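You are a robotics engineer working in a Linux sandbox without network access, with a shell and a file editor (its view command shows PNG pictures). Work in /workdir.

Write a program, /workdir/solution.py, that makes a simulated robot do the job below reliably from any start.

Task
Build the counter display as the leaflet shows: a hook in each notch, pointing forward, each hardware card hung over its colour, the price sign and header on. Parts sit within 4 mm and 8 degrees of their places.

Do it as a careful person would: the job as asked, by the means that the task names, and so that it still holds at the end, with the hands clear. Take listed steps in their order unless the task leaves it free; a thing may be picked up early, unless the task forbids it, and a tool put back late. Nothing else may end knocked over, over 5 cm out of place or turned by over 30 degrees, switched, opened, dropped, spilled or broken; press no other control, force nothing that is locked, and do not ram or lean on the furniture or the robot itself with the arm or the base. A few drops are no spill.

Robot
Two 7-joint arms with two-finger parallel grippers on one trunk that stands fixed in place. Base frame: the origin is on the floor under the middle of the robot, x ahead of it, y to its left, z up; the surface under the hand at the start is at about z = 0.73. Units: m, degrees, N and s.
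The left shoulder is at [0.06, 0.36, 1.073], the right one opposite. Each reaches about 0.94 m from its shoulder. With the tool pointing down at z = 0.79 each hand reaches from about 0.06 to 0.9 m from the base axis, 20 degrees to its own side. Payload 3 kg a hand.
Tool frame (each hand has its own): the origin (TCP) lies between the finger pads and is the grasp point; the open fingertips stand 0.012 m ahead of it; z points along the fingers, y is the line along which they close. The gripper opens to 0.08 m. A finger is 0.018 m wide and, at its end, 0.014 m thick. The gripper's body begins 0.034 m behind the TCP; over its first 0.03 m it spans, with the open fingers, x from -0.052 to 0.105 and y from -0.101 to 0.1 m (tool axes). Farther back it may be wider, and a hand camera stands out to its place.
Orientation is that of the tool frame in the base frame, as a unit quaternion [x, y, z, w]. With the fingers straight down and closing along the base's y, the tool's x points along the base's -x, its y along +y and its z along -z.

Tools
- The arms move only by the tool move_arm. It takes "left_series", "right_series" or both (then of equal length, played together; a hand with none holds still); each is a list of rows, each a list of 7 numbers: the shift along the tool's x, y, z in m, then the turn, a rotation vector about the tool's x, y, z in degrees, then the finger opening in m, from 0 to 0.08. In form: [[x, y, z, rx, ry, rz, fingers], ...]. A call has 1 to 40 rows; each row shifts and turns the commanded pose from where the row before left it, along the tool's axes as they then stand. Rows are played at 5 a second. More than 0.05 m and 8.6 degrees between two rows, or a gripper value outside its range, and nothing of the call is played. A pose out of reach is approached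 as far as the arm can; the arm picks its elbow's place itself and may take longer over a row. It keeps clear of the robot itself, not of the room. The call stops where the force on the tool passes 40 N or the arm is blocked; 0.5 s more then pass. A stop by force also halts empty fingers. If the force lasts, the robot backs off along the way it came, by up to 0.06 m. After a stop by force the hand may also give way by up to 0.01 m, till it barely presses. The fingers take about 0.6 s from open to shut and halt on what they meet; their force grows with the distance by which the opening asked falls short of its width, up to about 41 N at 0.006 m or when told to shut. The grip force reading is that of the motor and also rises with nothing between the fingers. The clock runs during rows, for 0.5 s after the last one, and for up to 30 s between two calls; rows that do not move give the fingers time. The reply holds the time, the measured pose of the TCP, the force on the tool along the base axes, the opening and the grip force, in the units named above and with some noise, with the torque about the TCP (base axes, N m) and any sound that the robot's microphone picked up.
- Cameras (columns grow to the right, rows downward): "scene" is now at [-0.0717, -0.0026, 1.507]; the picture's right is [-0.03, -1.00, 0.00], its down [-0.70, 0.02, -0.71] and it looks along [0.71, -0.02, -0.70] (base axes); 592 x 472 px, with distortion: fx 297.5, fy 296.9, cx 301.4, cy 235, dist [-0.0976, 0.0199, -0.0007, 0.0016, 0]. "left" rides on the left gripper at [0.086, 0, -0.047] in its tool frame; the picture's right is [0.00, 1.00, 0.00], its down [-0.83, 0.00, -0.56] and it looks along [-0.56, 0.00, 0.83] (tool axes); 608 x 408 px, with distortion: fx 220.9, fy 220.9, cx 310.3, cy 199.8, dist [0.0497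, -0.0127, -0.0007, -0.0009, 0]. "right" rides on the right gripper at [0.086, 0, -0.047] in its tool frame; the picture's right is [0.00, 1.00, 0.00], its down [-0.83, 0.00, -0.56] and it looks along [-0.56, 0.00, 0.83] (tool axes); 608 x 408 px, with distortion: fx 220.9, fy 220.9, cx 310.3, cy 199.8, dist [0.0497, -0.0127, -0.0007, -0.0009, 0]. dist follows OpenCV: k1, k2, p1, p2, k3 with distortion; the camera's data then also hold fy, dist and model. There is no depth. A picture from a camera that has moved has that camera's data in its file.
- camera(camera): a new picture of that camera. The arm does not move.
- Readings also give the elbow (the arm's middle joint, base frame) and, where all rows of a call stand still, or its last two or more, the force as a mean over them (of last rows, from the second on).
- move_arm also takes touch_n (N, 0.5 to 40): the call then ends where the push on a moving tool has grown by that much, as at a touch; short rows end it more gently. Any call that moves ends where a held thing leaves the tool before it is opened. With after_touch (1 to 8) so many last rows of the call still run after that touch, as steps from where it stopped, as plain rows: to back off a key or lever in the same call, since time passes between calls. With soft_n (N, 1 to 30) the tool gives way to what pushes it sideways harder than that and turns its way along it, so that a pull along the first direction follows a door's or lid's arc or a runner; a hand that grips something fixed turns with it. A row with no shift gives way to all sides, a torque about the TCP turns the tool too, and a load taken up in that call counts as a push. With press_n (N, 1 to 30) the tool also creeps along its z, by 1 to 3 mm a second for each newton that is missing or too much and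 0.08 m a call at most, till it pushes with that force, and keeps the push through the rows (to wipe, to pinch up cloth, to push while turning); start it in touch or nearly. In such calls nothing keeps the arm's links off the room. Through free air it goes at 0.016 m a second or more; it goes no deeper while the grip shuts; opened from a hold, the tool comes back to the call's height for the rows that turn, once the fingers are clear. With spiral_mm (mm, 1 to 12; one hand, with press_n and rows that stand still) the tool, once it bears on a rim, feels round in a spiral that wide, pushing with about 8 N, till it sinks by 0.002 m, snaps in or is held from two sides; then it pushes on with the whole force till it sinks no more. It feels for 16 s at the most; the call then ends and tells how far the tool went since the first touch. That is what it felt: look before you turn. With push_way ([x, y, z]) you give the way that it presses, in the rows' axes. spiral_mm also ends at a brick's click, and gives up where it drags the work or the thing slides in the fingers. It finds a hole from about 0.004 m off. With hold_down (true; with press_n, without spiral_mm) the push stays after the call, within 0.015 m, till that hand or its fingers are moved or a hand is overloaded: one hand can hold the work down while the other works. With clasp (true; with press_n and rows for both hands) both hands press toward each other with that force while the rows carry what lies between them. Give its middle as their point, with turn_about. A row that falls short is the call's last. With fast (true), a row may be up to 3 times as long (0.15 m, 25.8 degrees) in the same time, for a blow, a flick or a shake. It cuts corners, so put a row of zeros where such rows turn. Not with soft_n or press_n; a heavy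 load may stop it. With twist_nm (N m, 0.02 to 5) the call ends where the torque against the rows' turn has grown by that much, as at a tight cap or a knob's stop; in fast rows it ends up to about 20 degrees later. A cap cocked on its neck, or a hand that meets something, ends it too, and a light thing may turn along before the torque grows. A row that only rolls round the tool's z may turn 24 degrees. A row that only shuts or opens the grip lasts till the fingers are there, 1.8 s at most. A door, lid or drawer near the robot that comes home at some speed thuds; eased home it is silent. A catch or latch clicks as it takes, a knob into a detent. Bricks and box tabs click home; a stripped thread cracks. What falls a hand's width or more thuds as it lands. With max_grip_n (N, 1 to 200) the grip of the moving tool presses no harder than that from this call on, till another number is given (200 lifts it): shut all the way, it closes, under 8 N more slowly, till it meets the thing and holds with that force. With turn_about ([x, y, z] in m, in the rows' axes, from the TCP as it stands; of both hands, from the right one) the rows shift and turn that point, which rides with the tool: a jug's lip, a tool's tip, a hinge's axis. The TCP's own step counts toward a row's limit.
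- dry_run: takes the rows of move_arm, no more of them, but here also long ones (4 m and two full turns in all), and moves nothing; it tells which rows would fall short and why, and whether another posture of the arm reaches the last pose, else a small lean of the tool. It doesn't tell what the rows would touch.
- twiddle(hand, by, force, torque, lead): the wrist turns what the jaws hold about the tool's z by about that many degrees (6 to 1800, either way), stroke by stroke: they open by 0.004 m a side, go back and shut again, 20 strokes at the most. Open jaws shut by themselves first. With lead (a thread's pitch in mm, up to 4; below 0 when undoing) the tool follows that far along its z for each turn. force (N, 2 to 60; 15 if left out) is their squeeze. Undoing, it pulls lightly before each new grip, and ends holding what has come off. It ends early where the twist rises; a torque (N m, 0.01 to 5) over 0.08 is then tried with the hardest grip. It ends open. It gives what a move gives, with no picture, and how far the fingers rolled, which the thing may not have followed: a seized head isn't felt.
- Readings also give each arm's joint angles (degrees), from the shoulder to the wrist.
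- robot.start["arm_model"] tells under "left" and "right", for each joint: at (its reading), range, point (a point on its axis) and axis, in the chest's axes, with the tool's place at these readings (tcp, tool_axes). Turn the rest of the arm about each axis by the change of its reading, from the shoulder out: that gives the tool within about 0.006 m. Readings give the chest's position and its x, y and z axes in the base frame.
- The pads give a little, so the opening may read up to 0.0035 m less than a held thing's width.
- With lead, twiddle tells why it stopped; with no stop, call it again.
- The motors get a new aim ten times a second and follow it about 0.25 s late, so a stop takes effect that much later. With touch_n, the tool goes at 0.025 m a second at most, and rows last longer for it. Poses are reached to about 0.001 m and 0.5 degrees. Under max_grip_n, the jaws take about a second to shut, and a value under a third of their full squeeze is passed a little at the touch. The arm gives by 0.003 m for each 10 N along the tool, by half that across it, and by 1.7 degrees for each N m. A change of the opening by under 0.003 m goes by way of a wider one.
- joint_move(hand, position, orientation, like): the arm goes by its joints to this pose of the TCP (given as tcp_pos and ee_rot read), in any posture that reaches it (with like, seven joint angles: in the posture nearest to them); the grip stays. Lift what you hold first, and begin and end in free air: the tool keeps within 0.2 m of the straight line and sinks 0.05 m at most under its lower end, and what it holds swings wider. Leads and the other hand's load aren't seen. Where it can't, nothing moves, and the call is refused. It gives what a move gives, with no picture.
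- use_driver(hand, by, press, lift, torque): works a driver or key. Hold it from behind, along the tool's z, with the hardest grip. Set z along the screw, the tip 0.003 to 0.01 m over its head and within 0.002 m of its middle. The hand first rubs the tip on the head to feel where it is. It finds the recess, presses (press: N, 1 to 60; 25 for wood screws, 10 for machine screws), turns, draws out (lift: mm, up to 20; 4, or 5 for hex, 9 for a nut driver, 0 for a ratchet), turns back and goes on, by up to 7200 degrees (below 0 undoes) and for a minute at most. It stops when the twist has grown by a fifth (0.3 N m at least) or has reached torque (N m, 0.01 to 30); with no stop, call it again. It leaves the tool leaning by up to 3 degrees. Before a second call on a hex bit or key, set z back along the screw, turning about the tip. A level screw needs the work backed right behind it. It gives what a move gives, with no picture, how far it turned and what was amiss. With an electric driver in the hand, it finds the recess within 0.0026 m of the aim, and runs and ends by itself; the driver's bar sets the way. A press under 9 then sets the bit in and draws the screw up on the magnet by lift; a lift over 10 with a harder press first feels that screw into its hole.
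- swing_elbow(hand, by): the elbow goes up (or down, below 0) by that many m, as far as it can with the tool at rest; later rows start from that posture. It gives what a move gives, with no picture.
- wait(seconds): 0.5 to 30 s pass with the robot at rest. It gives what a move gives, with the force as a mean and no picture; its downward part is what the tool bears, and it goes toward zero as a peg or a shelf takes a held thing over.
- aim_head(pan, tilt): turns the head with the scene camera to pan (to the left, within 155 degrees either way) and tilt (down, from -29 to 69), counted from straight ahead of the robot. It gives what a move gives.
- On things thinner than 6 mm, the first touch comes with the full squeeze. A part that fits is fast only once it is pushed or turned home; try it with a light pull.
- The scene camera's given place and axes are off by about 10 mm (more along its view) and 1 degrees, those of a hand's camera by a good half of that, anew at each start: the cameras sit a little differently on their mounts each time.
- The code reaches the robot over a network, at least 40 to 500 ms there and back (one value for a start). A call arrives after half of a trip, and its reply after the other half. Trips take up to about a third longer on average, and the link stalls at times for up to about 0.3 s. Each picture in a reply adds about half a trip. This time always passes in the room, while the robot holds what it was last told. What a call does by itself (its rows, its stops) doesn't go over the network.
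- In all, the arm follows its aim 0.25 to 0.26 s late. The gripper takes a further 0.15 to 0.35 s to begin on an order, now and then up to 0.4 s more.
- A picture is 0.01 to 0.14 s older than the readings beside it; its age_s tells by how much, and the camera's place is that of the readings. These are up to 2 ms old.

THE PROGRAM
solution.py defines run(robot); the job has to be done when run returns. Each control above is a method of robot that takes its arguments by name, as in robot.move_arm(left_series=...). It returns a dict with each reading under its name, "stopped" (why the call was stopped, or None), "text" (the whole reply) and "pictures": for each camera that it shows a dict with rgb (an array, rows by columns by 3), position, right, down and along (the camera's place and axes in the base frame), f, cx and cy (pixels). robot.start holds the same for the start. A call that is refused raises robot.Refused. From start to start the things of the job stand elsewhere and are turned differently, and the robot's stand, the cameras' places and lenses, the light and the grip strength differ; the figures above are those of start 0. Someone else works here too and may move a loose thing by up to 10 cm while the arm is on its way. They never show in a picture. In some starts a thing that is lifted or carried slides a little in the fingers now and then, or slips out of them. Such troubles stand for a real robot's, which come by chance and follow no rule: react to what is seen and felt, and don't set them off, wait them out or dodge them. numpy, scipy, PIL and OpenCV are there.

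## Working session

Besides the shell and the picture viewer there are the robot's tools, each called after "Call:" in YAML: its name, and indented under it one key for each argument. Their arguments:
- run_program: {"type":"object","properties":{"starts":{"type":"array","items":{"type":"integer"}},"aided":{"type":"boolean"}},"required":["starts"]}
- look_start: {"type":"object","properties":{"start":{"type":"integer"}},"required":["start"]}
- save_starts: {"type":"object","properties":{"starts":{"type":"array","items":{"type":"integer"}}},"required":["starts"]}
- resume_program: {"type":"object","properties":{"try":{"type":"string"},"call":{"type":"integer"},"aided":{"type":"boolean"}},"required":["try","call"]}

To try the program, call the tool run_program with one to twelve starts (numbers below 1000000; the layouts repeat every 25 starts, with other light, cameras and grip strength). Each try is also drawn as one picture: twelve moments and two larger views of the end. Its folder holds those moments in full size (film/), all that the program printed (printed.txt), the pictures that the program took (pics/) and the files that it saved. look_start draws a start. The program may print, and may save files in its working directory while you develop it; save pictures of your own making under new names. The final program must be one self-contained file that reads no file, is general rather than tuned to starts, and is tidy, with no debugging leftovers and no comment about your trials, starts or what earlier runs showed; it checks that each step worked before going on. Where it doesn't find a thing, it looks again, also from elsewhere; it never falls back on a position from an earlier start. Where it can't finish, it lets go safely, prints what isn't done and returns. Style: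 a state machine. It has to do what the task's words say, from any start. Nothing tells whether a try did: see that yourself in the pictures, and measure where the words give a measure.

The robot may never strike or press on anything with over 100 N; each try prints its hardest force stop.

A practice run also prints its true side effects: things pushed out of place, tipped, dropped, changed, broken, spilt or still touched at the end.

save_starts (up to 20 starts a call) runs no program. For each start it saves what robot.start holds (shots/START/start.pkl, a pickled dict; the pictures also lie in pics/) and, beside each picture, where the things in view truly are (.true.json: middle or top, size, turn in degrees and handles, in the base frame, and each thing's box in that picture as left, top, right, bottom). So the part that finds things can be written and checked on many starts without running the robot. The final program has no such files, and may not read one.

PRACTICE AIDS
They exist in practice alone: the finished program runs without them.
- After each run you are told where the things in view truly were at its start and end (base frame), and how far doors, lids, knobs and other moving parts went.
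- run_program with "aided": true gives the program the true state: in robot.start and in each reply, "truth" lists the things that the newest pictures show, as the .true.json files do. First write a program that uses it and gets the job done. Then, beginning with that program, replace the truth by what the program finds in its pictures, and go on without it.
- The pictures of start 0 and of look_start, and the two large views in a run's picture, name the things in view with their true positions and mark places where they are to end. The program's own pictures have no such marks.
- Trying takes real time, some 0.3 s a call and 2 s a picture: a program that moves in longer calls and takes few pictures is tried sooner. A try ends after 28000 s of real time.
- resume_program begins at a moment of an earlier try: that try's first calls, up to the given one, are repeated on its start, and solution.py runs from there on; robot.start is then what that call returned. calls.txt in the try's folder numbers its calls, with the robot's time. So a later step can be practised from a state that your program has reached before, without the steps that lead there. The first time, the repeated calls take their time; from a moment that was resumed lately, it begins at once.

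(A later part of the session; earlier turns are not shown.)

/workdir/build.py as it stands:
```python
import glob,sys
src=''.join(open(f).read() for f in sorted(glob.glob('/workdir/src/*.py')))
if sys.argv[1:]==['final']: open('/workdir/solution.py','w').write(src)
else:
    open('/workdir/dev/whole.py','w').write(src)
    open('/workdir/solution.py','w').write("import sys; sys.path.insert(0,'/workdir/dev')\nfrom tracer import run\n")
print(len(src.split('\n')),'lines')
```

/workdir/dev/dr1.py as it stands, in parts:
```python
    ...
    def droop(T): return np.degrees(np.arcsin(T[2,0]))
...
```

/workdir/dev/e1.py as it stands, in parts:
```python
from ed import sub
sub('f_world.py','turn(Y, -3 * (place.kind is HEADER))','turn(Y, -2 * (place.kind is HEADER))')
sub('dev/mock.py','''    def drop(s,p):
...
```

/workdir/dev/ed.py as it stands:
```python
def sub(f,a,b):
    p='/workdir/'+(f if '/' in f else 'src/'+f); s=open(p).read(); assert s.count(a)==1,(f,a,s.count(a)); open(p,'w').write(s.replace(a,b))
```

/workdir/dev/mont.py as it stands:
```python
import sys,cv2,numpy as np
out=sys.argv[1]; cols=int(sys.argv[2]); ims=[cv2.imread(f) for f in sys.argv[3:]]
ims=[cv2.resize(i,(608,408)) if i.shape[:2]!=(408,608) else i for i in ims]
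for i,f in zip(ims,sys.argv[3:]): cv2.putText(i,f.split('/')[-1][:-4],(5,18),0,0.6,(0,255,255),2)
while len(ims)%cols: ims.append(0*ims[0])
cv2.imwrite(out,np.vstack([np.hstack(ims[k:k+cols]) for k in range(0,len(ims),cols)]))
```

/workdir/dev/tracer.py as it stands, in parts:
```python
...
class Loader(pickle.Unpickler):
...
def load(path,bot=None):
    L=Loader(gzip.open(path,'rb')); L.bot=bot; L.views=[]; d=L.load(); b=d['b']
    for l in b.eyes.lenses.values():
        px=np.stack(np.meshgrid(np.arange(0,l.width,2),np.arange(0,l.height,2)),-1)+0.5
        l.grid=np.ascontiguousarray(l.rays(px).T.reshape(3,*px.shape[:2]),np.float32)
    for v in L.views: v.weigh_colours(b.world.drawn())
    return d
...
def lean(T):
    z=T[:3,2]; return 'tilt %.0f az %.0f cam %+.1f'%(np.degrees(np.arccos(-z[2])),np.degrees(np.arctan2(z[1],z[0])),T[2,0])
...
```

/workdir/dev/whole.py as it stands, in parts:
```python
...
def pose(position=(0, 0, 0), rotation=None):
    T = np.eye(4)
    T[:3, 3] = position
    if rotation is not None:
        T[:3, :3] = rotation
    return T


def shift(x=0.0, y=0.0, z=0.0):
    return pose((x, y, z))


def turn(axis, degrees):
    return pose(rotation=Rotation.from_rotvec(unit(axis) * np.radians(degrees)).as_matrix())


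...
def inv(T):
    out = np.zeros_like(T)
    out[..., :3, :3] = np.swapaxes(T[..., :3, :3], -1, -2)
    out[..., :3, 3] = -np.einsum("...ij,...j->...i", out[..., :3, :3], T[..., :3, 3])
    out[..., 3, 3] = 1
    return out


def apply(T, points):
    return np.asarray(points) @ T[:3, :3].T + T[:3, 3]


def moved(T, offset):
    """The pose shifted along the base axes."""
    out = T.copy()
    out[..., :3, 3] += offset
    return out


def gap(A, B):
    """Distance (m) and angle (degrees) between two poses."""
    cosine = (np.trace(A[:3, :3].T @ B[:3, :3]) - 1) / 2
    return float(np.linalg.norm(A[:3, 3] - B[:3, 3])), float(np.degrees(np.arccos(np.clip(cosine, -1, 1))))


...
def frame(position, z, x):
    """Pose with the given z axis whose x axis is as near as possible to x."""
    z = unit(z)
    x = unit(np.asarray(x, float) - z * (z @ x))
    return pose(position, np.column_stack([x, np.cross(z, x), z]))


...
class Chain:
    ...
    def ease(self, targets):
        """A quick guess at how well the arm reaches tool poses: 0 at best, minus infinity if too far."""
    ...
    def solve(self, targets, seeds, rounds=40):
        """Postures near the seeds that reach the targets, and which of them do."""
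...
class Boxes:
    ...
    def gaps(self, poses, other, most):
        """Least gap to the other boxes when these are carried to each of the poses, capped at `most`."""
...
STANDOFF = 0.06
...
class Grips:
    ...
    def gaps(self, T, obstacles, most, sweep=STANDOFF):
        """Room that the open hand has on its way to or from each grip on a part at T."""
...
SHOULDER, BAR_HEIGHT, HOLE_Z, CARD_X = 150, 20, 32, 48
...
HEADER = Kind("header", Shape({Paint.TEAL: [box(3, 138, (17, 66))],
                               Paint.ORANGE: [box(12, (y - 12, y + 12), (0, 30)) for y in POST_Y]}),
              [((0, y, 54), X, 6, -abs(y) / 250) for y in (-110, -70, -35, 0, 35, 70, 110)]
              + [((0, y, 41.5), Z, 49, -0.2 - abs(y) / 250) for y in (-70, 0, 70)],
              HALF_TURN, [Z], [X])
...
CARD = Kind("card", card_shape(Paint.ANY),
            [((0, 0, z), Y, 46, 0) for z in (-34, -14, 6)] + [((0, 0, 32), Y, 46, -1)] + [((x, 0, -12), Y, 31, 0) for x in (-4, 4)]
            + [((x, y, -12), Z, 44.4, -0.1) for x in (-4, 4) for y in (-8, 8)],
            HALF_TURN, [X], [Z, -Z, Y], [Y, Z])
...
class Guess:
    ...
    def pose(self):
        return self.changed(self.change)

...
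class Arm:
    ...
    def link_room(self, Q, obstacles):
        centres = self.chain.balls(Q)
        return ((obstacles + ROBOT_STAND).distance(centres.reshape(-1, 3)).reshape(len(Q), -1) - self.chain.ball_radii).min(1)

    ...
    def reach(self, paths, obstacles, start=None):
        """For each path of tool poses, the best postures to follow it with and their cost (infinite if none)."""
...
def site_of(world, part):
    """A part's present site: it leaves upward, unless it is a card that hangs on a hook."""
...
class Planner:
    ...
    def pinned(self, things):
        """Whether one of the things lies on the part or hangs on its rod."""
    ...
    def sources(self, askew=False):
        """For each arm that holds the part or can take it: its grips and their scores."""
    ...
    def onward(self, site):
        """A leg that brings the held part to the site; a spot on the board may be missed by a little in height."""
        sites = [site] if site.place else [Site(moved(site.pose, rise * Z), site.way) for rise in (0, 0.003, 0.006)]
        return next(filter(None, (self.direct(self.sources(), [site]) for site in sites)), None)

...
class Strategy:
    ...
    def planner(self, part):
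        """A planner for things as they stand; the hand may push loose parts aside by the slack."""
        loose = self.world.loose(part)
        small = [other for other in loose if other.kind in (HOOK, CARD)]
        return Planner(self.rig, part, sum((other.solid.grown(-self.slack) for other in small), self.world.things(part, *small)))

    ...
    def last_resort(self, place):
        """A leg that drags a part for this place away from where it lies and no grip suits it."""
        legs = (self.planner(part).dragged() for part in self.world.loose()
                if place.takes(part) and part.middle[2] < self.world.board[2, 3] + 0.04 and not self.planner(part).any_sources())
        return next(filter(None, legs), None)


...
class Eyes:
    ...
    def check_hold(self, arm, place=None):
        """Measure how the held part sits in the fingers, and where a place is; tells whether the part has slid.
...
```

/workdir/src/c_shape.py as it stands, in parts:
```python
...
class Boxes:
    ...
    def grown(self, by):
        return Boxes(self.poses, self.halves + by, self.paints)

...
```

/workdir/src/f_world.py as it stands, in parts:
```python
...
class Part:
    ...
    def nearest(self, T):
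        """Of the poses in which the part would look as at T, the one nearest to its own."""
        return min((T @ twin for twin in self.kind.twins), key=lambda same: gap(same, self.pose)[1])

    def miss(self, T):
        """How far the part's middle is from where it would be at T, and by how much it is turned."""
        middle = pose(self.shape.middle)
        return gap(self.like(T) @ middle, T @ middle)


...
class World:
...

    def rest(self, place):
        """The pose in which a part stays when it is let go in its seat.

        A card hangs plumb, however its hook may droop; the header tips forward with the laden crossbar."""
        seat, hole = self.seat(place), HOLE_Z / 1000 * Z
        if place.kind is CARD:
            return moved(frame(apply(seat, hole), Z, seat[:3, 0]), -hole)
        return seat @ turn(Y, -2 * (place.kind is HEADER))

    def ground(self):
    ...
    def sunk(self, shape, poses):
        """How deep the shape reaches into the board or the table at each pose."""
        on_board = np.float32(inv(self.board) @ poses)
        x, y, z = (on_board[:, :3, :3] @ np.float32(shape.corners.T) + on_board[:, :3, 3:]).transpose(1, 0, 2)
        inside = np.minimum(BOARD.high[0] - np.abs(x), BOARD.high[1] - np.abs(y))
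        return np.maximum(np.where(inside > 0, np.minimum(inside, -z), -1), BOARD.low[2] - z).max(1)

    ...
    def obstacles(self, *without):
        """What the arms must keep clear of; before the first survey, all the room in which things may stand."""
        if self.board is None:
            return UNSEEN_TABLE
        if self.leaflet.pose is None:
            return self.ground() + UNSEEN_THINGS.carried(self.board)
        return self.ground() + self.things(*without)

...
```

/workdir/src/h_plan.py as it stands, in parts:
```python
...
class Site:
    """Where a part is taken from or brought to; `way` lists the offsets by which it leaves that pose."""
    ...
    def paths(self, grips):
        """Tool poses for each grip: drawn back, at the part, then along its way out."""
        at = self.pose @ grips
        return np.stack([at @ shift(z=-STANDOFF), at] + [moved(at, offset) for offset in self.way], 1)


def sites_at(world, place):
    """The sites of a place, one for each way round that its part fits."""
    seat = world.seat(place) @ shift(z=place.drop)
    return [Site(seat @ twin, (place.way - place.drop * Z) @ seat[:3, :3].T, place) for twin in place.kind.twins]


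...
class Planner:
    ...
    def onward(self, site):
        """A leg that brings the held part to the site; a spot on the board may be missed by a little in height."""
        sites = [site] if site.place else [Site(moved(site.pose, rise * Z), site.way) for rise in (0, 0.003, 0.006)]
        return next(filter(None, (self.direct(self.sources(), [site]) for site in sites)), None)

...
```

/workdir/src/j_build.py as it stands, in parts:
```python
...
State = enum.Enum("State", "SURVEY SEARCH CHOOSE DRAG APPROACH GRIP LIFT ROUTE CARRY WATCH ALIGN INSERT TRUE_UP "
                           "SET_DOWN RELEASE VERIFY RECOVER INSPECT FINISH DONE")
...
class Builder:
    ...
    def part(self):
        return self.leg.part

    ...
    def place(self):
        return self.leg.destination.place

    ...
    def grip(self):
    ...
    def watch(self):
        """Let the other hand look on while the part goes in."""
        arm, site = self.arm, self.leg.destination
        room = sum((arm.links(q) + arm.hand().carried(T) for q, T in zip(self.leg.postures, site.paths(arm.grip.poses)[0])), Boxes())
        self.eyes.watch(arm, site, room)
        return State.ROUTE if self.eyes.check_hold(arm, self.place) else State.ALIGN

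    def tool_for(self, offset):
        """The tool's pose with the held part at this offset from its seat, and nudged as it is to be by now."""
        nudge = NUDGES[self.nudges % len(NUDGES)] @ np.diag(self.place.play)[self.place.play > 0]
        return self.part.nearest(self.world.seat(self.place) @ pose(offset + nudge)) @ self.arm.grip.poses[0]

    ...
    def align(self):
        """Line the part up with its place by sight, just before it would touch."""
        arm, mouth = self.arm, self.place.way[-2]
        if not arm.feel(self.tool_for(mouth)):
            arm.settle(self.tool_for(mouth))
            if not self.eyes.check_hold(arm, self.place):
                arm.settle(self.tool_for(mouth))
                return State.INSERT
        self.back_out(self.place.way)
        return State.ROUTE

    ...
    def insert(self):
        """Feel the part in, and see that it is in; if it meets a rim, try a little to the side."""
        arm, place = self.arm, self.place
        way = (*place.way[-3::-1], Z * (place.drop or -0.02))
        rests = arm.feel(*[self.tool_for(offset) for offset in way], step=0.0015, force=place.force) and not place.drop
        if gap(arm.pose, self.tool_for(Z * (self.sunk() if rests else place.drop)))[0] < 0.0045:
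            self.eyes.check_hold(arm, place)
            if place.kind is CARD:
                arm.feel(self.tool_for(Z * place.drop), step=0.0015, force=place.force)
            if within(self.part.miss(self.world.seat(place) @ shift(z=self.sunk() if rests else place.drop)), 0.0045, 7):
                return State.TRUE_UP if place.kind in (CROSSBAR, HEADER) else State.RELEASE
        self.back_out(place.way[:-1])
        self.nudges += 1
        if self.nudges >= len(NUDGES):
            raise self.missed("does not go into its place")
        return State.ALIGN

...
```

```bash
cd /workdir && cat src/f_z_find.py
```

```text
# ---------------------------------------------------------------- finding the plinth and the parts

SLIDES = np.array([shift(x, 0, z) @ turn(Y, degrees) for x, z in itertools.product(np.arange(-0.02, 0.021, 0.0025), repeat=2)
                   for degrees in (0, -4, 4, -9, 9, -16, 16, -25, 25, -40, 40)])


def find_patches(view, level):
    """The board's pose and the pixels of the plinth's colour patches, if three or more of them are in view."""
    blobs = []
    for colour, y in PATCHES.items():
        mask = (view.costs[colour] == view.least_costs) & (view.least_costs < -16)
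        _, _, stats, centres = cv2.connectedComponentsWithStats(np.uint8(mask).reshape(view.rgb.shape[:2]))
        for area, centre in zip(stats[1:, 4], centres[1:]):
            if area >= 6:
                spot, right, down = view.on_level(centre + np.eye(3, 2, -1), level)
                if 3e-4 < area * np.linalg.norm(np.cross(right - spot, down - spot)) < 1.8e-3:
                    blobs.append((colour, np.array([PATCH_X, y, PLINTH_TOP + 1]) / 1000, spot, centre))
    best = None
    for (first, home, spot, _), (second, other_home, other_spot, _) in itertools.combinations(blobs, 2):
        if first is second:
            continue
        row = (other_spot - spot) / (other_home - home)[1]
        if abs(np.linalg.norm(row) - 1) > 0.2 or angle(row, Y) > 45:
            continue
        found = {}
        for colour, own_home, own_spot, centre in blobs:
            miss = np.linalg.norm(spot + row * (own_home - home)[1] - own_spot)
            if miss < found.get(colour, (0.008,))[0]:
                found[colour] = (miss, own_home, centre)
        merit = len(found) - 30 * sum(miss for miss, _, _ in found.values())
        if len(found) >= 3 and (best is None or merit > best[0]):
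            board = frame((spot + other_spot) / 2, Z, np.cross(row, Z)) @ pose(-(home + other_home) / 2)
            best = (merit, board, [(own_home, centre) for _, own_home, centre in found.values()])
    return best and best[1:]


def align_patches(board, sightings):
    """Fit the board's pose and the lenses to the middles of the patches; sightings: (view, point, pixel)."""
    lenses = list(dict.fromkeys(view.lens for view, _, _ in sightings))
    corrections = [lens.correction for lens in lenses]
    spreads = np.concatenate([spread_of(50, (0.001, 0.001, 5))] + [spread_of(12, 1)] * len(lenses))

    def misses(state):
        changes = twist((state * spreads).reshape(-1, 6))
        for lens, correction, change in zip(lenses, corrections, changes[1:]):
            lens.correction = correction @ change
        return np.concatenate([view.project(apply(board @ changes[0], point))[0] - pixel
                               for view, point, pixel in sightings] + [0.3 * state])

    state = least_squares(misses, np.zeros(len(spreads)), loss="soft_l1", f_scale=0.5).x
    misses(state)
    return board @ twist((state * spreads)[:6])


class Sight:
    """What a view shows where a part is not: the cost of each pixel's colour, and the distance behind it."""

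    def __init__(self, view, others):
        self.view = view
        depth, paints = view.render(others + view.blockers)
        height, width = view.rgb.shape[:2]
        kernel, pixels = np.ones((3, 3)), np.arange(height * width)
        self.depth, *paints = [a.repeat(2, 0).repeat(2, 1)[:height, :width].ravel()
                               for a in (depth + 0.006, paints, cv2.erode(paints, kernel), cv2.dilate(paints, kernel))]
        self.costs = np.min([np.where(paint == Paint.ANY, view.least_costs + 12, view.costs[paint, pixels])
                             for paint in paints], axis=0).astype(np.int16)

    def pixels(self, local):
        """The numbers of the pixels at points in the camera's frame, and which of the points are in sight."""
        u, v, inside = self.view.lens.project(*local)
        pixels = np.where(inside, np.int32(v + 0.5) * self.view.lens.width + np.int32(u + 0.5), 0)
        return pixels, inside & ((local ** 2).sum(0) < self.depth[pixels] ** 2)

    def gains(self, local, paints):
        """How much better these paints explain the pixels at points in the camera's frame, and which are in sight."""
        pixels, seen = self.pixels(local)
        return (self.costs[pixels] - self.view.costs[paints, pixels]) / np.float32(16), seen

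    def edge_gains(self, shape, T, turned, shifts):
        """For the shape turned a little from T to each of some poses, and then shifted: how well its edges meet the picture's."""
        view, gains = self.view, np.zeros((len(turned), len(shifts)))
        shown = view.seen_edges(shape, T, Boxes())
        if not len(shown):
            return gains
        stride, C = 1 + len(shown) // 160, view.camera
        zoom = max(NEAR / np.median((apply(T, shape.points[shown]) - view.eye) @ C[:3, 2]), 1)
        field = cv2.resize(view.edge_field(zoom).view(np.float32).reshape(-1, round(view.lens.width / zoom), 2), view.rgb.shape[1::-1])
        for k, T in enumerate(turned):
            points, tangents = view.edges(shape, T, shown[::stride])
            ways = (view.project(points + 1e-4 * tangents)[0] - view.project(points)[0]) @ (1, 1j) / 1e-4
            pixels, seen = self.pixels(np.float32(apply(inv(C), points).T[:, None]) + np.float32(shifts @ C[:3, :3]).T[..., None])
            meeting = -(field.view(np.complex64).ravel()[pixels] * np.complex64(np.exp(-2j * np.angle(ways)))).real
            gains[k] = (seen * (np.maximum(meeting, 0) - 0.3)) @ np.float32(np.minimum(np.abs(ways), view.lens.focus[0] / NEAR))
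        return gains * stride * shape.spacing

    def exposed(self, shape, T):
        """Indices of the skin points that the shape turns to the camera and does not hide itself."""
        eye = apply(inv(T), self.view.eye)
        facing = np.flatnonzero(((eye - shape.skin) * shape.normals).sum(1) > 0)
        facing = facing[self.view.project(apply(T, shape.skin[facing]))[1]]
        return facing[~shape.opaque.grown(-1e-4).hide(shape.skin[facing], eye)] if len(shape.opaque) > 1 else facing

    def score(self, shape, poses, exposed, most):
        """For each pose, the gain summed over the pixels that the shape covers, and their number."""
        which = exposed[:most]
        points, normals = np.float32(shape.skin[which]), np.float32(shape.normals[which])
        relative = np.float32(inv(self.view.camera) @ poses)
        local = (relative[:, :3, :3] @ points.T + relative[:, :3, 3:]).transpose(1, 0, 2)
        gains, seen = self.gains(local, shape.paints[which])
        facing = np.maximum(inv(relative)[:, :3, 3] @ normals.T - (normals * points).sum(1), 0)
        areas = seen * facing / np.maximum(local[2], 0.04) ** 3
        size = shape.area * self.view.lens.focus.prod() * len(exposed) / max(len(which), 1)
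        return (areas * gains).sum(1) * size, areas.sum(1) * size


class Finder:
    """Searches some views for one part: by its colours first, then by its edges."""

    def __init__(self, world, part, views):
        self.world, self.part, self.shape = world, part, part.shape
        self.others, self.obstacles = world.drawn(part), world.obstacles(part, world.leaflet)
        self.sights = [Sight(view, self.others) for view in views]
        self.random = np.random.default_rng(len(views))
        self.paint = np.bincount(self.shape.paints)[1:].argmax() + 1
        self.core = self.shape.skin[self.shape.paints == self.paint]

    def best_sights(self, T, count=5):
        """The sights that show most of the part at this pose, each with the skin points that it may show."""
        sights = [(sight, sight.exposed(self.shape, T)) for sight in self.sights]
        areas = np.array([sight.score(self.shape, T[None], exposed, 100)[1][0] for sight, exposed in sights])
        return [sights[k] for k in np.argsort(-areas)[:count] if areas[k] > 0]

    def loosely(self, T, mm, along_itself=0.0):
        """A guess whose ends may be off by about so many mm, and that may slide by a share of its size."""
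        size = 1000 * (self.shape.high - self.shape.low)
        radii = np.sqrt((size ** 2).sum() - size ** 2) / 2
        return Guess(self.shape, T, spread_of(mm + along_itself * size, np.minimum(np.degrees(1.5 * mm / radii), 15)),
                     T @ pose(self.core.mean(0)))

    def rate(self, poses, sights, most):
        """The gain at each pose, less a toll for sinking into the ground."""
        gain, area = np.sum([sight.score(self.shape, poses, exposed, most) for sight, exposed in sights], axis=0)
        return gain - 500 * area.mean() * np.maximum(self.world.sunk(self.shape, poses) - 0.001, 0)

    def climb(self, guess, sights, rounds):
        """Raise the gain by sampling round the guess, ever more closely."""
        middle, scatter = np.zeros(6), np.eye(6)
        for stage in range(rounds):
            trials = middle + self.random.standard_normal((120, 6)) @ np.linalg.cholesky(scatter).T
            trials[0] = middle
            poses = guess.changed(trials * guess.spread)
            best = trials[np.argsort(-self.rate(poses, sights, 60 + 40 * stage))[:14]]
            steps, middle = best - middle, best.mean(0)
            scatter = 0.15 * scatter + 0.5 * np.cov(best.T) + 0.3 * steps.T @ steps / len(best) + 1e-4 * np.eye(6)
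        return guess.changed(middle * guess.spread)

    def gain(self, T, sights):
        return np.sum([sight.score(self.shape, T[None], sight.exposed(self.shape, T), 2000) for sight, _ in sights],
                      axis=0)[:, 0]

    def seeds(self, count):
        """Rough poses from all over the table, the likeliest first."""
        step = 0.005
        low, high = np.array([-0.23, -0.62, -0.008]), np.array([0.28, 0.62, 0.03 + np.ptp(self.shape.corners, axis=0).max()])
        high[2] = min(high[2], 0.22)
        size = np.int32((high - low) / step)
        cells = apply(np.float32(self.world.board @ pose(low)), step * np.indices(size, np.float32).reshape(3, -1).T)
        total, weight = np.zeros(len(cells), np.float32), np.full(len(cells), 8, np.float32)
        for sight in self.sights:
            local = np.ascontiguousarray(apply(np.float32(inv(sight.view.camera)), cells).T)
            gains, seen = sight.gains(local, self.paint)
            nearness = seen / np.maximum(local[2], 0.2) ** 2
            total += gains * nearness
            weight += nearness
        field = total / weight
        warm = np.flatnonzero(field > 0)
        field[warm[self.world.leaflet.solid.distance(cells[warm]) < 0.02]] = 0
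        hot = np.flatnonzero(field > max(0.8, 0.3 * field.max()))
        hot = hot[self.obstacles.distance(cells[hot]) > -0.001]
        if not len(hot):
            return []
        trials, rests = 40000, np.array(self.part.kind.rests)
        leans = self.random.standard_normal((trials, 3)) * (1, 1, 0) * self.random.choice((0, 0, 0.15, 0.6), (trials, 1))
        R = Rotation.from_rotvec(leans) * Rotation.from_rotvec(self.random.uniform(0, 2 * np.pi, (trials, 1)) * Z)
        poses = np.tile(np.eye(4), (trials, 1, 1))
        poses[:, :3, :3] = R.as_matrix() @ rests[self.random.integers(len(rests), size=trials), :3, :3]
        poses[:, :3, 3] = (cells[self.random.choice(hot, trials)]
                           - np.einsum("nij,nj->ni", poses[:, :3, :3], self.random.choice(self.core, trials)))
        poses[:, 2, 3] += np.maximum(self.world.sunk(self.shape, poses), 0)
        on_board = np.float32(inv(self.world.board) @ poses)
        points = on_board[:, :3, :3] @ np.float32(self.core[:40].T) + on_board[:, :3, 3:]
        index = np.int32((points - np.float32(low[:, None])) / step + 0.5).transpose(1, 0, 2)
        inside = ((index >= 0) & (index < size[:, None, None])).all(0)
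        merit = np.where(inside, field[np.ravel_multi_index(index, size, mode="clip")], -2).mean(1)
        merit -= 0.5 * np.linalg.norm(leans, axis=1) + 40 * np.maximum(points[:, 2].min(1) - 0.02, 0)
        middles = poses[:, :3, :3] @ self.core.mean(0) + poses[:, :3, 3]
        seeds = []
        while len(seeds) < count and merit.max() > 0:
            best = merit.argmax()
            seeds.append(poses[best])
            near = np.linalg.norm(middles - middles[best], axis=1) < 0.025
            alike = np.abs((poses[near, :3, :3] * poses[best, :3, :3]).sum(1)).min(1) > 0.94
            merit[near] *= np.where(alike | (self.part.kind is HOOK), 0, 0.8)
        return seeds

    def variants(self, T):
        """Other poses in which the part might look much the same."""
        centre, size = self.core.mean(0), np.ptp(self.core, axis=0)
        found = [T]
        for R in Rotation.create_group("O").as_matrix():
            other = T @ pose(centre, R) @ pose(-centre)
            if (np.abs(np.abs(R) @ size - size).max() < 0.01
                    and all(gap(other @ twin, known)[1] > 1 for known in found for twin in self.part.kind.twins)):
                found.append(other)
        return found[1:]

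    def polish(self, guess, sights):
        adjust([guess], [sight.view for sight, _ in sights], self.others)
        guess.gain, guess.area = self.gain(guess.pose, sights)
        guess.merit = guess.gain + 12 * (guess.edge_support - 0.15 * guess.edge_length)
        guess.merit += guess.area * (0.3 * guess.pose[2, 2] - 300 * max(self.world.sunk(self.shape, guess.pose[None])[0] - 0.003, 0))
        return guess

    def supported(self, T, play):
        """Whether the part would touch something at this pose without being inside it; a rod may pass through it."""
        gaps = [self.shape.solid.gaps(T[None], boxes, 0.05)[0]
                for boxes in (self.obstacles, self.obstacles.only(self.obstacles.paints != Paint.STEEL))]
        return gaps[0] < play and gaps[1] > -play

    def trust(self, guess):
        """Above 0 for a fit that may be believed, above 1 for one beyond doubt."""
        if not guess or not guess.area:
            return -1.0
        by_edges = ((guess.edge_support - 10) / max(guess.edge_length, 1) - (0.27 if self.part.colour else 0.36)) / 0.16
        by_colours = guess.gain / guess.area - 0.5
        return min(by_edges, by_colours + min(guess.edge_length / 800, 0.7) * max(by_edges - 1, 0))

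    def certainty(self, guess):
        """The trust in a find, which is not beyond doubt while the views leave its place unsure."""
        return min(self.trust(guess), 0.0025 / guess.doubt(self.shape.corners)) if guess else -1.0

    def spun(self, T, sights, count):
        """The best of all the ways in which a hook may lie with its saddle at the same spot."""
        turns = np.array([turn(Z, degrees) for degrees in range(0, 360, 4)])
        pitches = np.array([turn(axis, degrees) for axis, degrees in ((Y, 0), (Y, 12), (Y, -12), (Y, 26), (X, 25), (X, -25))])
        R = (turns[:, None, None] @ pitches[:, None] @ HOOK.rests).reshape(-1, 4, 4)[:, :3, :3]
        centre = self.core.mean(0)
        poses = np.tile(np.eye(4), (len(R), 1, 1))
        poses[:, :3, :3], poses[:, :3, 3] = R, apply(T, centre) - R @ centre
        poses[:, 2, 3] += np.clip(self.world.sunk(self.shape, poses), -0.004, 0.004)
        gain = self.rate(poses, [(sight, np.arange(len(self.shape.skin))) for sight, _ in sights], 250)
        found = []
        for T in poses[np.argsort(-gain)[:200]]:
            if len(found) < count and all(gap(T, other)[1] > 20 for other in found):
                found.append(T)
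        return found

    def straightened(self, T):
        """The pose turned about its middle till the part lies level."""
        up = max((rest[2, :3] for twin in self.part.kind.twins for rest in self.part.kind.rests @ twin), key=T[2, :3].dot)
        middle = apply(T, self.core.mean(0))
        return pose(middle, Rotation.align_vectors([Z], [T[:3, :3] @ up])[0].as_matrix()) @ pose(-middle) @ T

    def lowered(self, T):
        """The pose moved up or down a little, to where the part would come to rest."""
        poses = np.array([moved(T, Z * rise) for rise in np.arange(-0.016, 0.008, 0.001)])
        gaps = self.shape.solid.gaps(poses, self.obstacles, 0.001)
        return poses[(gaps > min(gaps.max(), 0) - 5e-4).argmax()]

    def improve(self, best, starts, sights):
        return max([best] + [self.polish(self.loosely(T, 4), sights) for T in starts], key=lambda guess: guess.merit)

    def fit(self, T, sights):
        """The best fit near a pose, with the part turned in any way."""
        best, fits = self.polish(self.loosely(T, 4), sights), []
        for T in [T] + (self.spun(T, sights, 8) if self.part.kind is HOOK else self.variants(T)):
            own = [(sight, sight.exposed(self.shape, T)) for sight, _ in sights]
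            T = self.climb(self.loosely(T, 2, 0.01), own, 5)
            fits.append((self.rate(T[None], own, 2000)[0], T))
        fits.sort(key=lambda fit: -fit[0])
        best = self.improve(best, [T for _, T in fits[:4]], sights)
        best = self.improve(best, [self.lowered(self.straightened(T)) for T in (best.pose, *[T for _, T in fits[:2]])], sights)
        for hop in range(20):
            trust = self.trust(best) if self.supported(best.pose, 0.006) else -1
            if hop >= 3 and trust > 1.3 or hop >= 6 and trust < -0.5:
                break
            start = self.loosely(best.pose, 2 + hop % 3 * 1.5, 0.01)
            T = start.changed(start.spread * self.random.standard_normal(6))
            best = self.improve(best, [self.lowered(T) if hop % 2 else T], sights)
        rivals = sorted((T for T in self.variants(best.pose) if self.supported(T, 0.008)), key=lambda T: -self.gain(T, sights)[0])
        return self.levelled(self.improve(best, rivals[:3], sights), sights)

    def levelled(self, guess, sights):
        """The fit with the part set straight on the ground, unless the edges speak against that."""
        T = self.straightened(guess.pose)
        depth = self.world.sunk(self.shape, T[None])[0]
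        if gap(T, guess.pose)[1] > 12 or abs(depth) > 0.005:
            return guess
        level = Guess(self.shape, moved(T, Z * depth), spread_of((3, 3, 0.4), (0.1, 0.1, 5)))
        return level if self.polish(level, sights).edge_support > 0.95 * guess.edge_support else guess

    def leads(self, likely):
        """Poses worth a close fit, with their sights: the likely ones that look right, then the best from all over the table."""
        for T in likely:
            sights = self.best_sights(T)
            if sights and self.trust(self.polish(self.loosely(T, 3), sights)) > 0:
                yield T, sights
        rough = []
        for T in likely + self.seeds(10):
            sights = self.best_sights(T)
            if sights:
                T = self.spun(T, sights, 1)[0] if self.part.kind is HOOK else T
                T = self.climb(self.loosely(T, 4, 0.06), [(sight, sight.exposed(self.shape, T)) for sight, _ in sights], 8)
                guess = self.polish(self.loosely(T, 4), sights)
                if guess.gain > 0 and self.supported(guess.pose, 0.012):
                    rough.append((guess.merit / guess.area, guess.pose, sights))
        yield from (found[1:] for found in sorted(rough, key=lambda found: -found[0])[:4])

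    def search(self, likely=()):
        """The surest fit at one of the likely poses, in one of the board's holders or anywhere else, if there is one."""
        fits = []
        for T, sights in self.leads([*likely, *[self.world.board @ T for T in IN_HOLDERS.get(self.part.kind, ())]]):
            guess = self.fit(T, sights)
            if self.trust(guess) > 0 and guess.area > 200 and self.supported(guess.pose, 0.006):
                fits.append(guess)
                if self.certainty(guess) > 1:
                    break
        return max(fits, key=self.certainty, default=None)

    def shows(self):
        """Whether the views show enough of where the part is thought to be to tell if it is there."""
        T = self.part.pose
        for sight, exposed in self.best_sights(T, 1):
            facing = ((apply(inv(T), sight.view.eye) - self.shape.skin) * self.shape.normals).sum(1) > 0
            local = apply(inv(sight.view.camera) @ T, self.shape.skin[exposed]).T
            return (sight.gains(local, self.shape.paints[exposed])[1].sum() > 0.45 * facing.sum()
                    and sight.score(self.shape, T[None], exposed, 300)[1][0] > 250)
        return False

    def follow(self, *other_poses):
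        """The best fit near the part's pose or near the other poses at which it may be."""
        sights = self.best_sights(self.part.pose)
        if not sights:
            return None
        best = max((self.polish(self.loosely(T, 1.5), sights) for T in (self.part.pose, *other_poses)),
                   key=lambda guess: guess.merit)
        if self.trust(best) < 1:
            starts = [self.climb(self.loosely(self.part.pose, mm, 0.01), sights, 6) for mm in (2, 4)]
            starts += [self.lowered(T) for T in (*starts, self.straightened(self.part.pose))]
            other = self.improve(best, starts, sights)
            best = other if self.trust(other) > self.trust(best) + 0.3 else best
        return self.levelled(best, sights)

    def slid_by_edges(self, tool, grip):
        """A few poses to which the part may have slid a little between the pads of a tool, going by its edges."""
        T, arcs = self.part.pose, np.arange(-24, 25) * 0.0016
        radius = np.linalg.norm(apply(inv(tool) @ T, self.shape.corners)[:, ::2], axis=1).max()
        turned = np.array([tool @ turn(Y, np.degrees(arc / radius)) @ inv(tool) @ T for arc in arcs])
        shifts = np.array(list(itertools.product(np.arange(-12, 13) * 0.0013, repeat=2))) @ tool[:3, [0, 2]].T
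        gains = sum(sight.edge_gains(self.shape, T, turned, shifts) for sight in self.sights)
        gains -= 1000 * np.hypot(arcs[:, None] / 2, np.linalg.norm(shifts, axis=1))
        best = np.unravel_index(np.argsort(-gains, axis=None)[:600], gains.shape)
        poses, found = np.array([moved(turned[k], shifts[n]) for k, n in zip(*best)]), []
        for T in poses[self.part.kind.pinch(inv(poses) @ tool, grip.widths[0])[1]]:
            if len(found) < 4 and all(np.abs(self.part.marks(T) - self.part.marks(other)).max() > 0.0025 for other in found):
                found.append(T)
        return found

    def slid_by_colours(self, tool, grip, sights):
        """The pose, if any, to which the part is likeliest to have slid, even a long way, going by its colours."""
        poses = tool @ SLIDES @ inv(tool) @ self.part.pose
        poses = poses[np.argsort(-self.rate(poses, sights, 300))[:200]]
        return [self.climb(pinched(self.shape, T, tool, grip, 2), [(sight, sight.exposed(self.shape, T)) for sight, _ in sights], 5)
                for T in poses[self.part.kind.pinch(inv(poses) @ tool, grip.widths[0])[1]][:1]]

    def in_hand(self, tool, grip):
        """The best fit between the pads of a tool; the farther the part would have slid in them, the better it has to fit."""
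        sights = [(sight, np.arange(len(self.shape.skin))) for sight in self.sights]
        starts = (self.part.pose, *self.slid_by_edges(tool, grip), *self.slid_by_colours(tool, grip, sights))
        guesses = [self.polish(pinched(self.shape, T, tool, grip, 1.5), sights) for T in starts]
        colour_weight = 0.03 * guesses[0].edge_length / max(guesses[0].area, 1)
        return max(guesses, key=lambda guess: guess.edge_support - 0.35 * guess.edge_length + colour_weight * guess.gain
                   - 1500 * self.part.travel(guess.pose))

    def leaflet(self):
        """The leaflet leans back on the table behind the board."""
        feet = np.array([self.world.board @ shift(x, y, -0.004) @ turn(Z, degrees) for degrees in range(-12, 13, 4)
                         for x in np.arange(0.19, 0.3, 0.01) for y in np.arange(-0.2, 0.21, 0.015)])
        lean = turn(Y, LEAFLET_LEAN)
        sights = self.best_sights(feet[len(feet) // 2] @ lean, 10)
        gains = sum(sight.score(LEAFLET, feet @ lean, exposed, 300)[0] for sight, exposed in sights).reshape(7, -1)
        guesses = [Guess(LEAFLET, foot @ lean, spread_of((10, 10, 1), (0.1, 0.5, 3)), foot)
                   for foot in feet.reshape(7, -1, 4, 4)[range(7), gains.argmax(1)]]
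        for guess in guesses:
            adjust([guess], [sight.view for sight, _ in sights], self.others, (12, 10, 8, 6, 4, 3, 2, 1.5))
        return max(guesses, key=lambda guess: guess.edge_support)
```

```bash
cd /workdir/dev && cat ed.py && python - <<'EOF'
from ed import sub
sub('f_world.py','''    def rest(self, place):
        """The pose in which a part stays when it is let go in its seat.

        A card hangs plumb, however its hook may droop; the header tips forward with the laden crossbar."""
        seat, hole = self.seat(place), HOLE_Z / 1000 * Z
        if place.kind is CARD:
            return moved(frame(apply(seat, hole), Z, seat[:3, 0]), -hole)
        return seat @ turn(Y, -2 * (place.kind is HEADER))
''','''    def off_seat(self, place, offset):
        """The pose of a part at this offset from its seat; a card stays plumb, however its hook may droop."""
        T, hole = self.seat(place) @ pose(offset), HOLE_Z / 1000 * Z
        return moved(frame(apply(T, hole), Z, T[:3, 0]), -hole) if place.kind is CARD else T

    def rest(self, place):
        """The pose in which a part stays when it is let go in its seat; the header tips forward with the laden crossbar."""
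        return self.off_seat(place, 0 * Z) @ turn(Y, -2 * (place.kind is HEADER))
''')
sub('h_plan.py','''    seat = world.seat(place) @ shift(z=place.drop)
    return [Site(seat @ twin, (place.way - place.drop * Z) @ seat[:3, :3].T, place) for twin in place.kind.twins]
''','''    way = (place.way - place.drop * Z) @ world.seat(place)[:3, :3].T
    return [Site(world.off_seat(place, place.drop * Z) @ twin, way, place) for twin in place.kind.twins]
''')
sub('h_plan.py','''        """A leg that brings the held part to the site; a spot on the board may be missed by a little in height."""
        sites = [site] if site.place else [Site(moved(site.pose, rise * Z), site.way) for rise in (0, 0.003, 0.006)]
''','''        """A leg that brings the held part to the site; a spot on the board may be missed by a little in height."""
        sites = [site.renewed(self.world)] if site.place else [Site(moved(site.pose, rise * Z), site.way) for rise in (0, 0.003, 0.006)]
''')
sub('h_plan.py','''        return np.stack([at @ shift(z=-STANDOFF), at] + [moved(at, offset) for offset in self.way], 1)

''','''        return np.stack([at @ shift(z=-STANDOFF), at] + [moved(at, offset) for offset in self.way], 1)

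    def renewed(self, world):
        """The same site of its place, as the supports have last been measured."""
        return min(sites_at(world, self.place), key=lambda site: gap(site.pose, self.pose)[1])

''')
sub('j_build.py','''        return State.ROUTE if self.eyes.check_hold(arm, self.place) else State.ALIGN

''','''        return State.ALIGN if self.may_go_in() else State.ROUTE

    def may_go_in(self):
        """Measure the hold and the place anew; tells whether the part has not slid and the arm still has room on its way in."""
        arm = self.arm
        if self.eyes.check_hold(arm, self.place):
            return False
        way_in = self.leg.destination.renewed(self.world).paths(arm.grip.poses)[:, ::-1]
        return np.isfinite(arm.reach(way_in, self.world.obstacles(self.part).grown(-0.002), arm.posture)[1][0])

''')
sub('j_build.py','''        return self.part.nearest(self.world.seat(self.place) @ pose(offset + nudge)) @ self.arm.grip.poses[0]''','''        return self.part.nearest(self.world.off_seat(self.place, offset + nudge)) @ self.arm.grip.poses[0]''')
sub('j_build.py','''            if not self.eyes.check_hold(arm, self.place):
                arm.settle''','''            if self.may_go_in():
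                arm.settle''')
sub('j_build.py','''self.part.miss(self.world.seat(place) @ shift(z=self.sunk() if rests else place.drop))''','''self.part.miss(self.world.off_seat(place, Z * (self.sunk() if rests else place.drop)))''')
EOF
cd .. && python build.py && cat src/c_shape.py | sed -n 1,110p; cat > /tmp/q2.py <<'EOF'
import sys,glob
sys.path.insert(0,'/workdir/dev')
from tracer import *
class L(Loader):
    def persistent_load(s,p): return None if p[0]=='view' else Loader.persistent_load(s,p)
n=0
for f in sorted(glob.glob('runs/02[3]_*/state*_align.pk')+glob.glob('runs/02[3]_*/state*_insert.pk')+glob.glob('runs/01[67]_*/state*_align.pk')):
    l=L(gzip.open(f,'rb')); l.views=[]; D=l.load(); b=D['b']; a=b.arm; w=b.world; n+=1
    way=b.leg.destination.renewed(w).paths(a.grip.poses)[:,::-1]
    Q,c=a.reach(way,w.obstacles(b.part).grown(-0.002),a.posture)
    room=a.link_room(Q[0],w.obstacles(b.part)).min()
    if not np.isfinite(c[0]) or room<0.015: print(f,b.part.name,c,'room %.1f'%(room*1000),lean(way[0,-1]),flush=True)
print(n)
EOF
python /tmp/q2.py
```

```text
def sub(f,a,b):
    p='/workdir/'+(f if '/' in f else 'src/'+f); s=open(p).read(); assert s.count(a)==1,(f,a,s.count(a)); open(p,'w').write(s.replace(a,b))
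2775 lines

# ---------------------------------------------------------------- solids

Paint = enum.IntEnum("Paint", "ANY BOARD TABLE TEAL ORANGE BROWN WHITE BLACK STEEL RED YELLOW BLUE GREEN DIGITS ROBOT",
                     start=0)


def box(x, y, z):
    """Middle and half size (m) of a box given by its extents in mm; one number means plus and minus."""
    spans = np.array([(-s, s) if np.isscalar(s) else sorted(s) for s in (x, y, z)]) / 1000
    return spans.mean(1), (spans[:, 1] - spans[:, 0]) / 2


def tube(x, y, outer, inner, z):
    """The four walls of an upright rectangular tube; half sizes in mm."""
    (ox, oy), (ix, iy) = outer, inner
    return [box((x + s * ix, x + s * ox), (y - oy, y + oy), z) for s in (-1, 1)] + \
           [box((x - ox, x + ox), (y + s * iy, y + s * oy), z) for s in (-1, 1)]


def along(a, b, spacing):
    count = max(1, round(np.linalg.norm(b - a) / spacing))
    return a + (b - a) * (np.arange(count)[:, None] + 0.5) / count


def separation(A, a, B, b):
    """Gap within each pair of boxes (poses and half sizes) along its best separating axis."""
    R = A[:, :3, :3].transpose(0, 2, 1) @ B[:, :3, :3]
    t = np.einsum("nij,ni->nj", A[:, :3, :3], B[:, :3, 3] - A[:, :3, 3])
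    S = np.abs(R)
    faces_a = np.abs(t) - a - np.einsum("nij,nj->ni", S, b)
    faces_b = np.abs(np.einsum("nij,ni->nj", R, t)) - b - np.einsum("nij,ni->nj", S, a)
    i, j = [1, 2, 0], [2, 0, 1]
    edges = (np.abs(t[:, j, None] * R[:, i] - t[:, i, None] * R[:, j])
             - a[:, i, None] * S[:, j] - a[:, j, None] * S[:, i]
             - b[:, None, i] * S[:, :, j] - b[:, None, j] * S[:, :, i])
    sine = np.sqrt(np.maximum(1 - R ** 2, 1e-9))
    edges = np.where(sine > 0.05, edges / sine, -1).reshape(-1, 9)
    return np.hstack([faces_a, faces_b, edges]).max(1)


class Boxes:
    """A set of boxes, for distances and lines of sight."""

    def __init__(self, poses=(), halves=(), paints=Paint.ANY):
        self.poses = np.array(poses, float).reshape(-1, 4, 4)
        self.halves = np.array(halves, float).reshape(-1, 3)
        self.paints = np.zeros(len(self.halves), int) + paints

    def __add__(self, other):
        return Boxes(np.concatenate([self.poses, other.poses]), np.concatenate([self.halves, other.halves]),
                     np.concatenate([self.paints, other.paints]))

    def __len__(self):
        return len(self.halves)

    def only(self, which):
        return Boxes(self.poses[which], self.halves[which], self.paints[which])

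    def grown(self, by):
        return Boxes(self.poses, self.halves + by, self.paints)

    def carried(self, T):
        return Boxes(T @ self.poses, self.halves, self.paints)

    def corners(self):
        signs = np.array(list(itertools.product((-1, 1), repeat=3)))
        return (signs * self.halves[:, None]) @ self.poses[:, :3, :3].transpose(0, 2, 1) + self.poses[:, None, :3, 3]

    def gaps(self, poses, other, most):
        """Least gap to the other boxes when these are carried to each of the poses, capped at `most`."""
        least = np.full(len(poses), float(most))
        if not len(poses) or not len(self) or not len(other):
            return least
        mine = (poses[:, None] @ self.poses).reshape(-1, 4, 4)
        halves = np.tile(self.halves, (len(poses), 1))
        extent = np.einsum("nij,nj->ni", np.abs(mine[:, :3, :3]), halves) + most
        low, high = mine[:, :3, 3] - extent, mine[:, :3, 3] + extent
        corners = other.corners()
        their_low, their_high = corners.min(1), corners.max(1)
        near = np.flatnonzero(((their_low < high.max(0)) & (their_high > low.min(0))).all(1))
        close = np.ones((len(mine), len(near)), bool)
        for k in range(3):
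            close &= (low[:, k, None] < their_high[near, k]) & (high[:, k, None] > their_low[near, k])
        n, m = np.nonzero(close)
        np.minimum.at(least, n // len(self), separation(mine[n], halves[n], other.poses[near[m]], other.halves[near[m]]))
        return least

    def local(self, points):
        """Each point in the frame of each box: (points, boxes, 3)."""
        R = self.poses[:, :3, :3]
        flat = points @ R.transpose(1, 0, 2).reshape(3, -1)
        return flat.reshape(len(points), -1, 3) - np.einsum("bi,bij->bj", self.poses[:, :3, 3], R)

    def distances(self, points):
        """Signed distance of each point from each box."""
        d = np.abs(self.local(points)) - self.halves
        out = np.maximum(d, 0)
        deepest = np.maximum(np.maximum(d[..., 0], d[..., 1]), d[..., 2])
        return np.sqrt(np.einsum("pbi,pbi->pb", out, out)) + np.minimum(deepest, 0)

    def distance(self, points):
        if not len(self) or not len(points):
            return np.ones(len(points))
        return np.concatenate([self.distances(some).min(1) for some in np.array_split(points, 1 + len(points) * len(self) // 100000)])

    def hide(self, points, eye):
        """Which points lie behind a box as seen from the eye."""
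        if not len(self) or not len(points):
            return np.zeros(len(points), bool)
runs/016_start112/state0737_align.pk green card [inf] room 48.9 tilt 78 az -0 cam +1.0
runs/016_start113/state0477_align.pk hook [inf] room 115.7 tilt 2 az 103 cam +0.0
runs/016_start114/state0676_align.pk green card [inf] room 51.7 tilt 75 az -1 cam +1.0
runs/017_start103/state0645_align.pk blue card [0.6] room 9.2 tilt 80 az -0 cam +1.0
runs/017_start106/state0527_align.pk red card [0.6] room 10.8 tilt 80 az 1 cam +1.0
runs/017_start123/state0299_align.pk hook [inf] room 103.2 tilt 4 az -94 cam -0.1
runs/023_start119/state0740_align.pk green card [1.2] room 13.1 tilt 91 az 2 cam +1.0
runs/023_start120/state0693_align.pk green card [inf] room 0.5 tilt 90 az -0 cam +1.0
runs/023_start120/state0701_align.pk green card [inf] room 1.6 tilt 90 az -1 cam +1.0
runs/023_start120/state0710_insert.pk green card [inf] room -7.4 tilt 90 az -2 cam +1.0
runs/023_start121/state0508_align.pk hook [inf] room 149.1 tilt 14 az -0 cam +0.2
runs/023_start121/state0516_insert.pk hook [inf] room 131.2 tilt 14 az -0 cam +0.2
runs/023_start121/state0738_align.pk green card [inf] room 62.9 tilt 75 az -0 cam +1.0
runs/023_start121/state0747_insert.pk green card [inf] room 38.1 tilt 76 az -0 cam +1.0
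457
```

```bash
cd /workdir/dev && python - <<'EOF'
from ed import sub
sub('j_build.py','''        way_in = self.leg.destination.renewed(self.world).paths(arm.grip.poses)[:, ::-1]
        return np.isfinite(arm.reach(way_in, self.world.obstacles(self.part).grown(-0.002), arm.posture)[1][0])
''','''        path = self.leg.destination.renewed(self.world).paths(arm.grip.poses)[0]
        postures, _ = arm.chain.solve(path, np.tile(arm.posture, (len(path), 1)))
        return arm.link_room(postures, self.world.obstacles(self.part)).min() > 0.004
''')
EOF
cd .. && python build.py && cat > /tmp/q2.py <<'EOF'
import sys,glob
sys.path.insert(0,'/workdir/dev')
from tracer import *
class L(Loader):
    def persistent_load(s,p): return None if p[0]=='view' else Loader.persistent_load(s,p)
n=0
for f in sorted(glob.glob('runs/02[3]_*/state*_align.pk')+glob.glob('runs/02[3]_*/state*_insert.pk')+glob.glob('runs/01[67]_*/state*_align.pk')):
    l=L(gzip.open(f,'rb')); l.views=[]; D=l.load(); b=D['b']; a=b.arm; w=b.world; n+=1
    path=b.leg.destination.renewed(w).paths(a.grip.poses)[0]
    Q,g=a.chain.solve(path, np.tile(a.posture, (len(path), 1)))
    room=a.link_room(Q,w.obstacles(b.part)).min()
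    leg=b.strategy.planner(b.part).onward(b.leg.destination)
    if room<0.015 or not leg: print(f,b.part.name,g.all(),'room %.1f'%(room*1000),lean(path[-1]),'onward',bool(leg),flush=True)
print(n)
EOF
python /tmp/q2.py
```

```text
2776 lines
runs/016_start112/state0185_align.pk price sign True room 57.5 tilt 16 az 90 cam -0.3 onward False
runs/016_start112/state0211_align.pk price sign True room 61.6 tilt 14 az 90 cam -0.2 onward False
runs/016_start112/state0390_align.pk hook True room 118.1 tilt 29 az -0 cam +0.5 onward False
runs/016_start112/state0737_align.pk green card False room 48.9 tilt 78 az -0 cam +1.0 onward False
runs/016_start113/state0477_align.pk hook False room 99.4 tilt 2 az 103 cam +0.0 onward False
runs/016_start114/state0523_align.pk red card True room 15.8 tilt 78 az 1 cam +1.0 onward False
runs/016_start114/state0676_align.pk green card False room 46.2 tilt 75 az -1 cam +1.0 onward False
runs/017_start103/state0645_align.pk blue card True room 9.2 tilt 80 az -0 cam +1.0 onward True
runs/017_start104/state0298_align.pk hook True room 63.3 tilt 46 az 90 cam -0.7 onward False
runs/017_start104/state0386_align.pk hook True room 117.8 tilt 12 az -0 cam -0.2 onward False
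runs/017_start106/state0527_align.pk red card True room 10.8 tilt 80 az 1 cam +1.0 onward True
runs/017_start118/state0540_align.pk hook True room 104.6 tilt 14 az 1 cam -0.2 onward False
runs/017_start123/state0299_align.pk hook False room 103.2 tilt 4 az -94 cam -0.1 onward False
runs/023_start115/state0297_align.pk hook True room 64.0 tilt 41 az 90 cam -0.7 onward False
runs/023_start119/state0373_align.pk hook True room 118.1 tilt 28 az -0 cam +0.5 onward False
runs/023_start119/state0382_insert.pk hook True room 118.0 tilt 29 az -0 cam +0.5 onward False
runs/023_start119/state0601_align.pk yellow card True room 75.1 tilt 61 az -0 cam +0.9 onward False
runs/023_start119/state0610_insert.pk yellow card True room 75.1 tilt 61 az -0 cam +0.9 onward False
runs/023_start119/state0740_align.pk green card True room 13.1 tilt 91 az 2 cam +1.0 onward True
runs/023_start120/state0693_align.pk green card True room 0.5 tilt 90 az -0 cam +1.0 onward False
runs/023_start120/state0701_align.pk green card True room 1.6 tilt 90 az -1 cam +1.0 onward False
runs/023_start120/state0710_insert.pk green card True room 1.6 tilt 90 az -2 cam +1.0 onward False
runs/023_start121/state0508_align.pk hook False room 108.9 tilt 14 az -0 cam +0.2 onward False
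runs/023_start121/state0516_insert.pk hook False room 108.8 tilt 14 az -0 cam +0.2 onward False
runs/023_start121/state0738_align.pk green card False room 47.2 tilt 75 az -0 cam +1.0 onward False
runs/023_start121/state0747_insert.pk green card False room 47.4 tilt 76 az -0 cam +1.0 onward False
457
```

```bash
cd /workdir && ls runs/023_start119 | grep -E "state0(77|81)" ; cat > /tmp/q3.py <<'EOF'
import sys,glob
sys.path.insert(0,'/workdir/dev')
from tracer import *
class L(Loader):
    def persistent_load(s,p): return None if p[0]=='view' else Loader.persistent_load(s,p)
l=L(gzip.open(sys.argv[1],'rb')); l.views=[]; D=l.load(); b=D['b']; w=b.world
H=[p for p in w.parts if p.kind is HEADER][0]
print((inv(w.board)@H.pose).round(3)*[1,1,1,1000], np.round(H.pose[:3,:3],2).tolist())
P=b.strategy.planner(H); site=site_of(w,H); g=HEADER.grips
print('pinned',P.pinned(P.things), len(g))
for a in b.rig.arms:
    e=a.chain.ease(site.paths(g.poses)).min(1); gg=g.gaps(site.pose,P.ground,0.02); gt=g.gaps(site.pose,P.things,0.02)
    for wd in np.unique(g.widths):
        m=(g.widths==wd)&np.isfinite(e); print(a.side,wd,m.sum(),'best ground gap',gg[m].max()*1000, 'things',gt[m][gg[m].argmax()]*1000)
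print([ (a.side,len(g)) for a,g,s in P.sources(False)],[ (a.side,len(g)) for a,g,s in P.sources(True)])
print(b.strategy.last_resort(w.places[-1]))
EOF
python /tmp/q3.py runs/023_start119/state0777_choose.pk
```

```text
state0777_choose.pk
state0777_survey.pk
state0810_choose.pk
state0810_survey.pk
[[  -0.5   -0.    -0.9 -149. ]
 [  -0.     1.    -0.    -3. ]
 [   0.9   -0.    -0.5   24. ]
 [   0.     0.     0.  1000. ]] [[-0.46, -0.01, -0.89], [0.0, 1.0, -0.01], [0.89, -0.0, -0.46]]
pinned False 1695
left 0.006 841 best ground gap -14.239247561907073 things 20.0
left 0.049 271 best ground gap 3.4388501268553435 things 20.0
right 0.006 1063 best ground gap -14.239247561907073 things 20.0
right 0.049 271 best ground gap 3.4388501268553435 things 20.0
[('left', 67), ('right', 67)] [('left', 406), ('right', 404)]
None
```

```bash
cd /workdir && python dev/mont.py v/a.png 2 $(ls runs/023_start119/img/07[6-7]*.png | tail -4)
```

```text
(no output)
```

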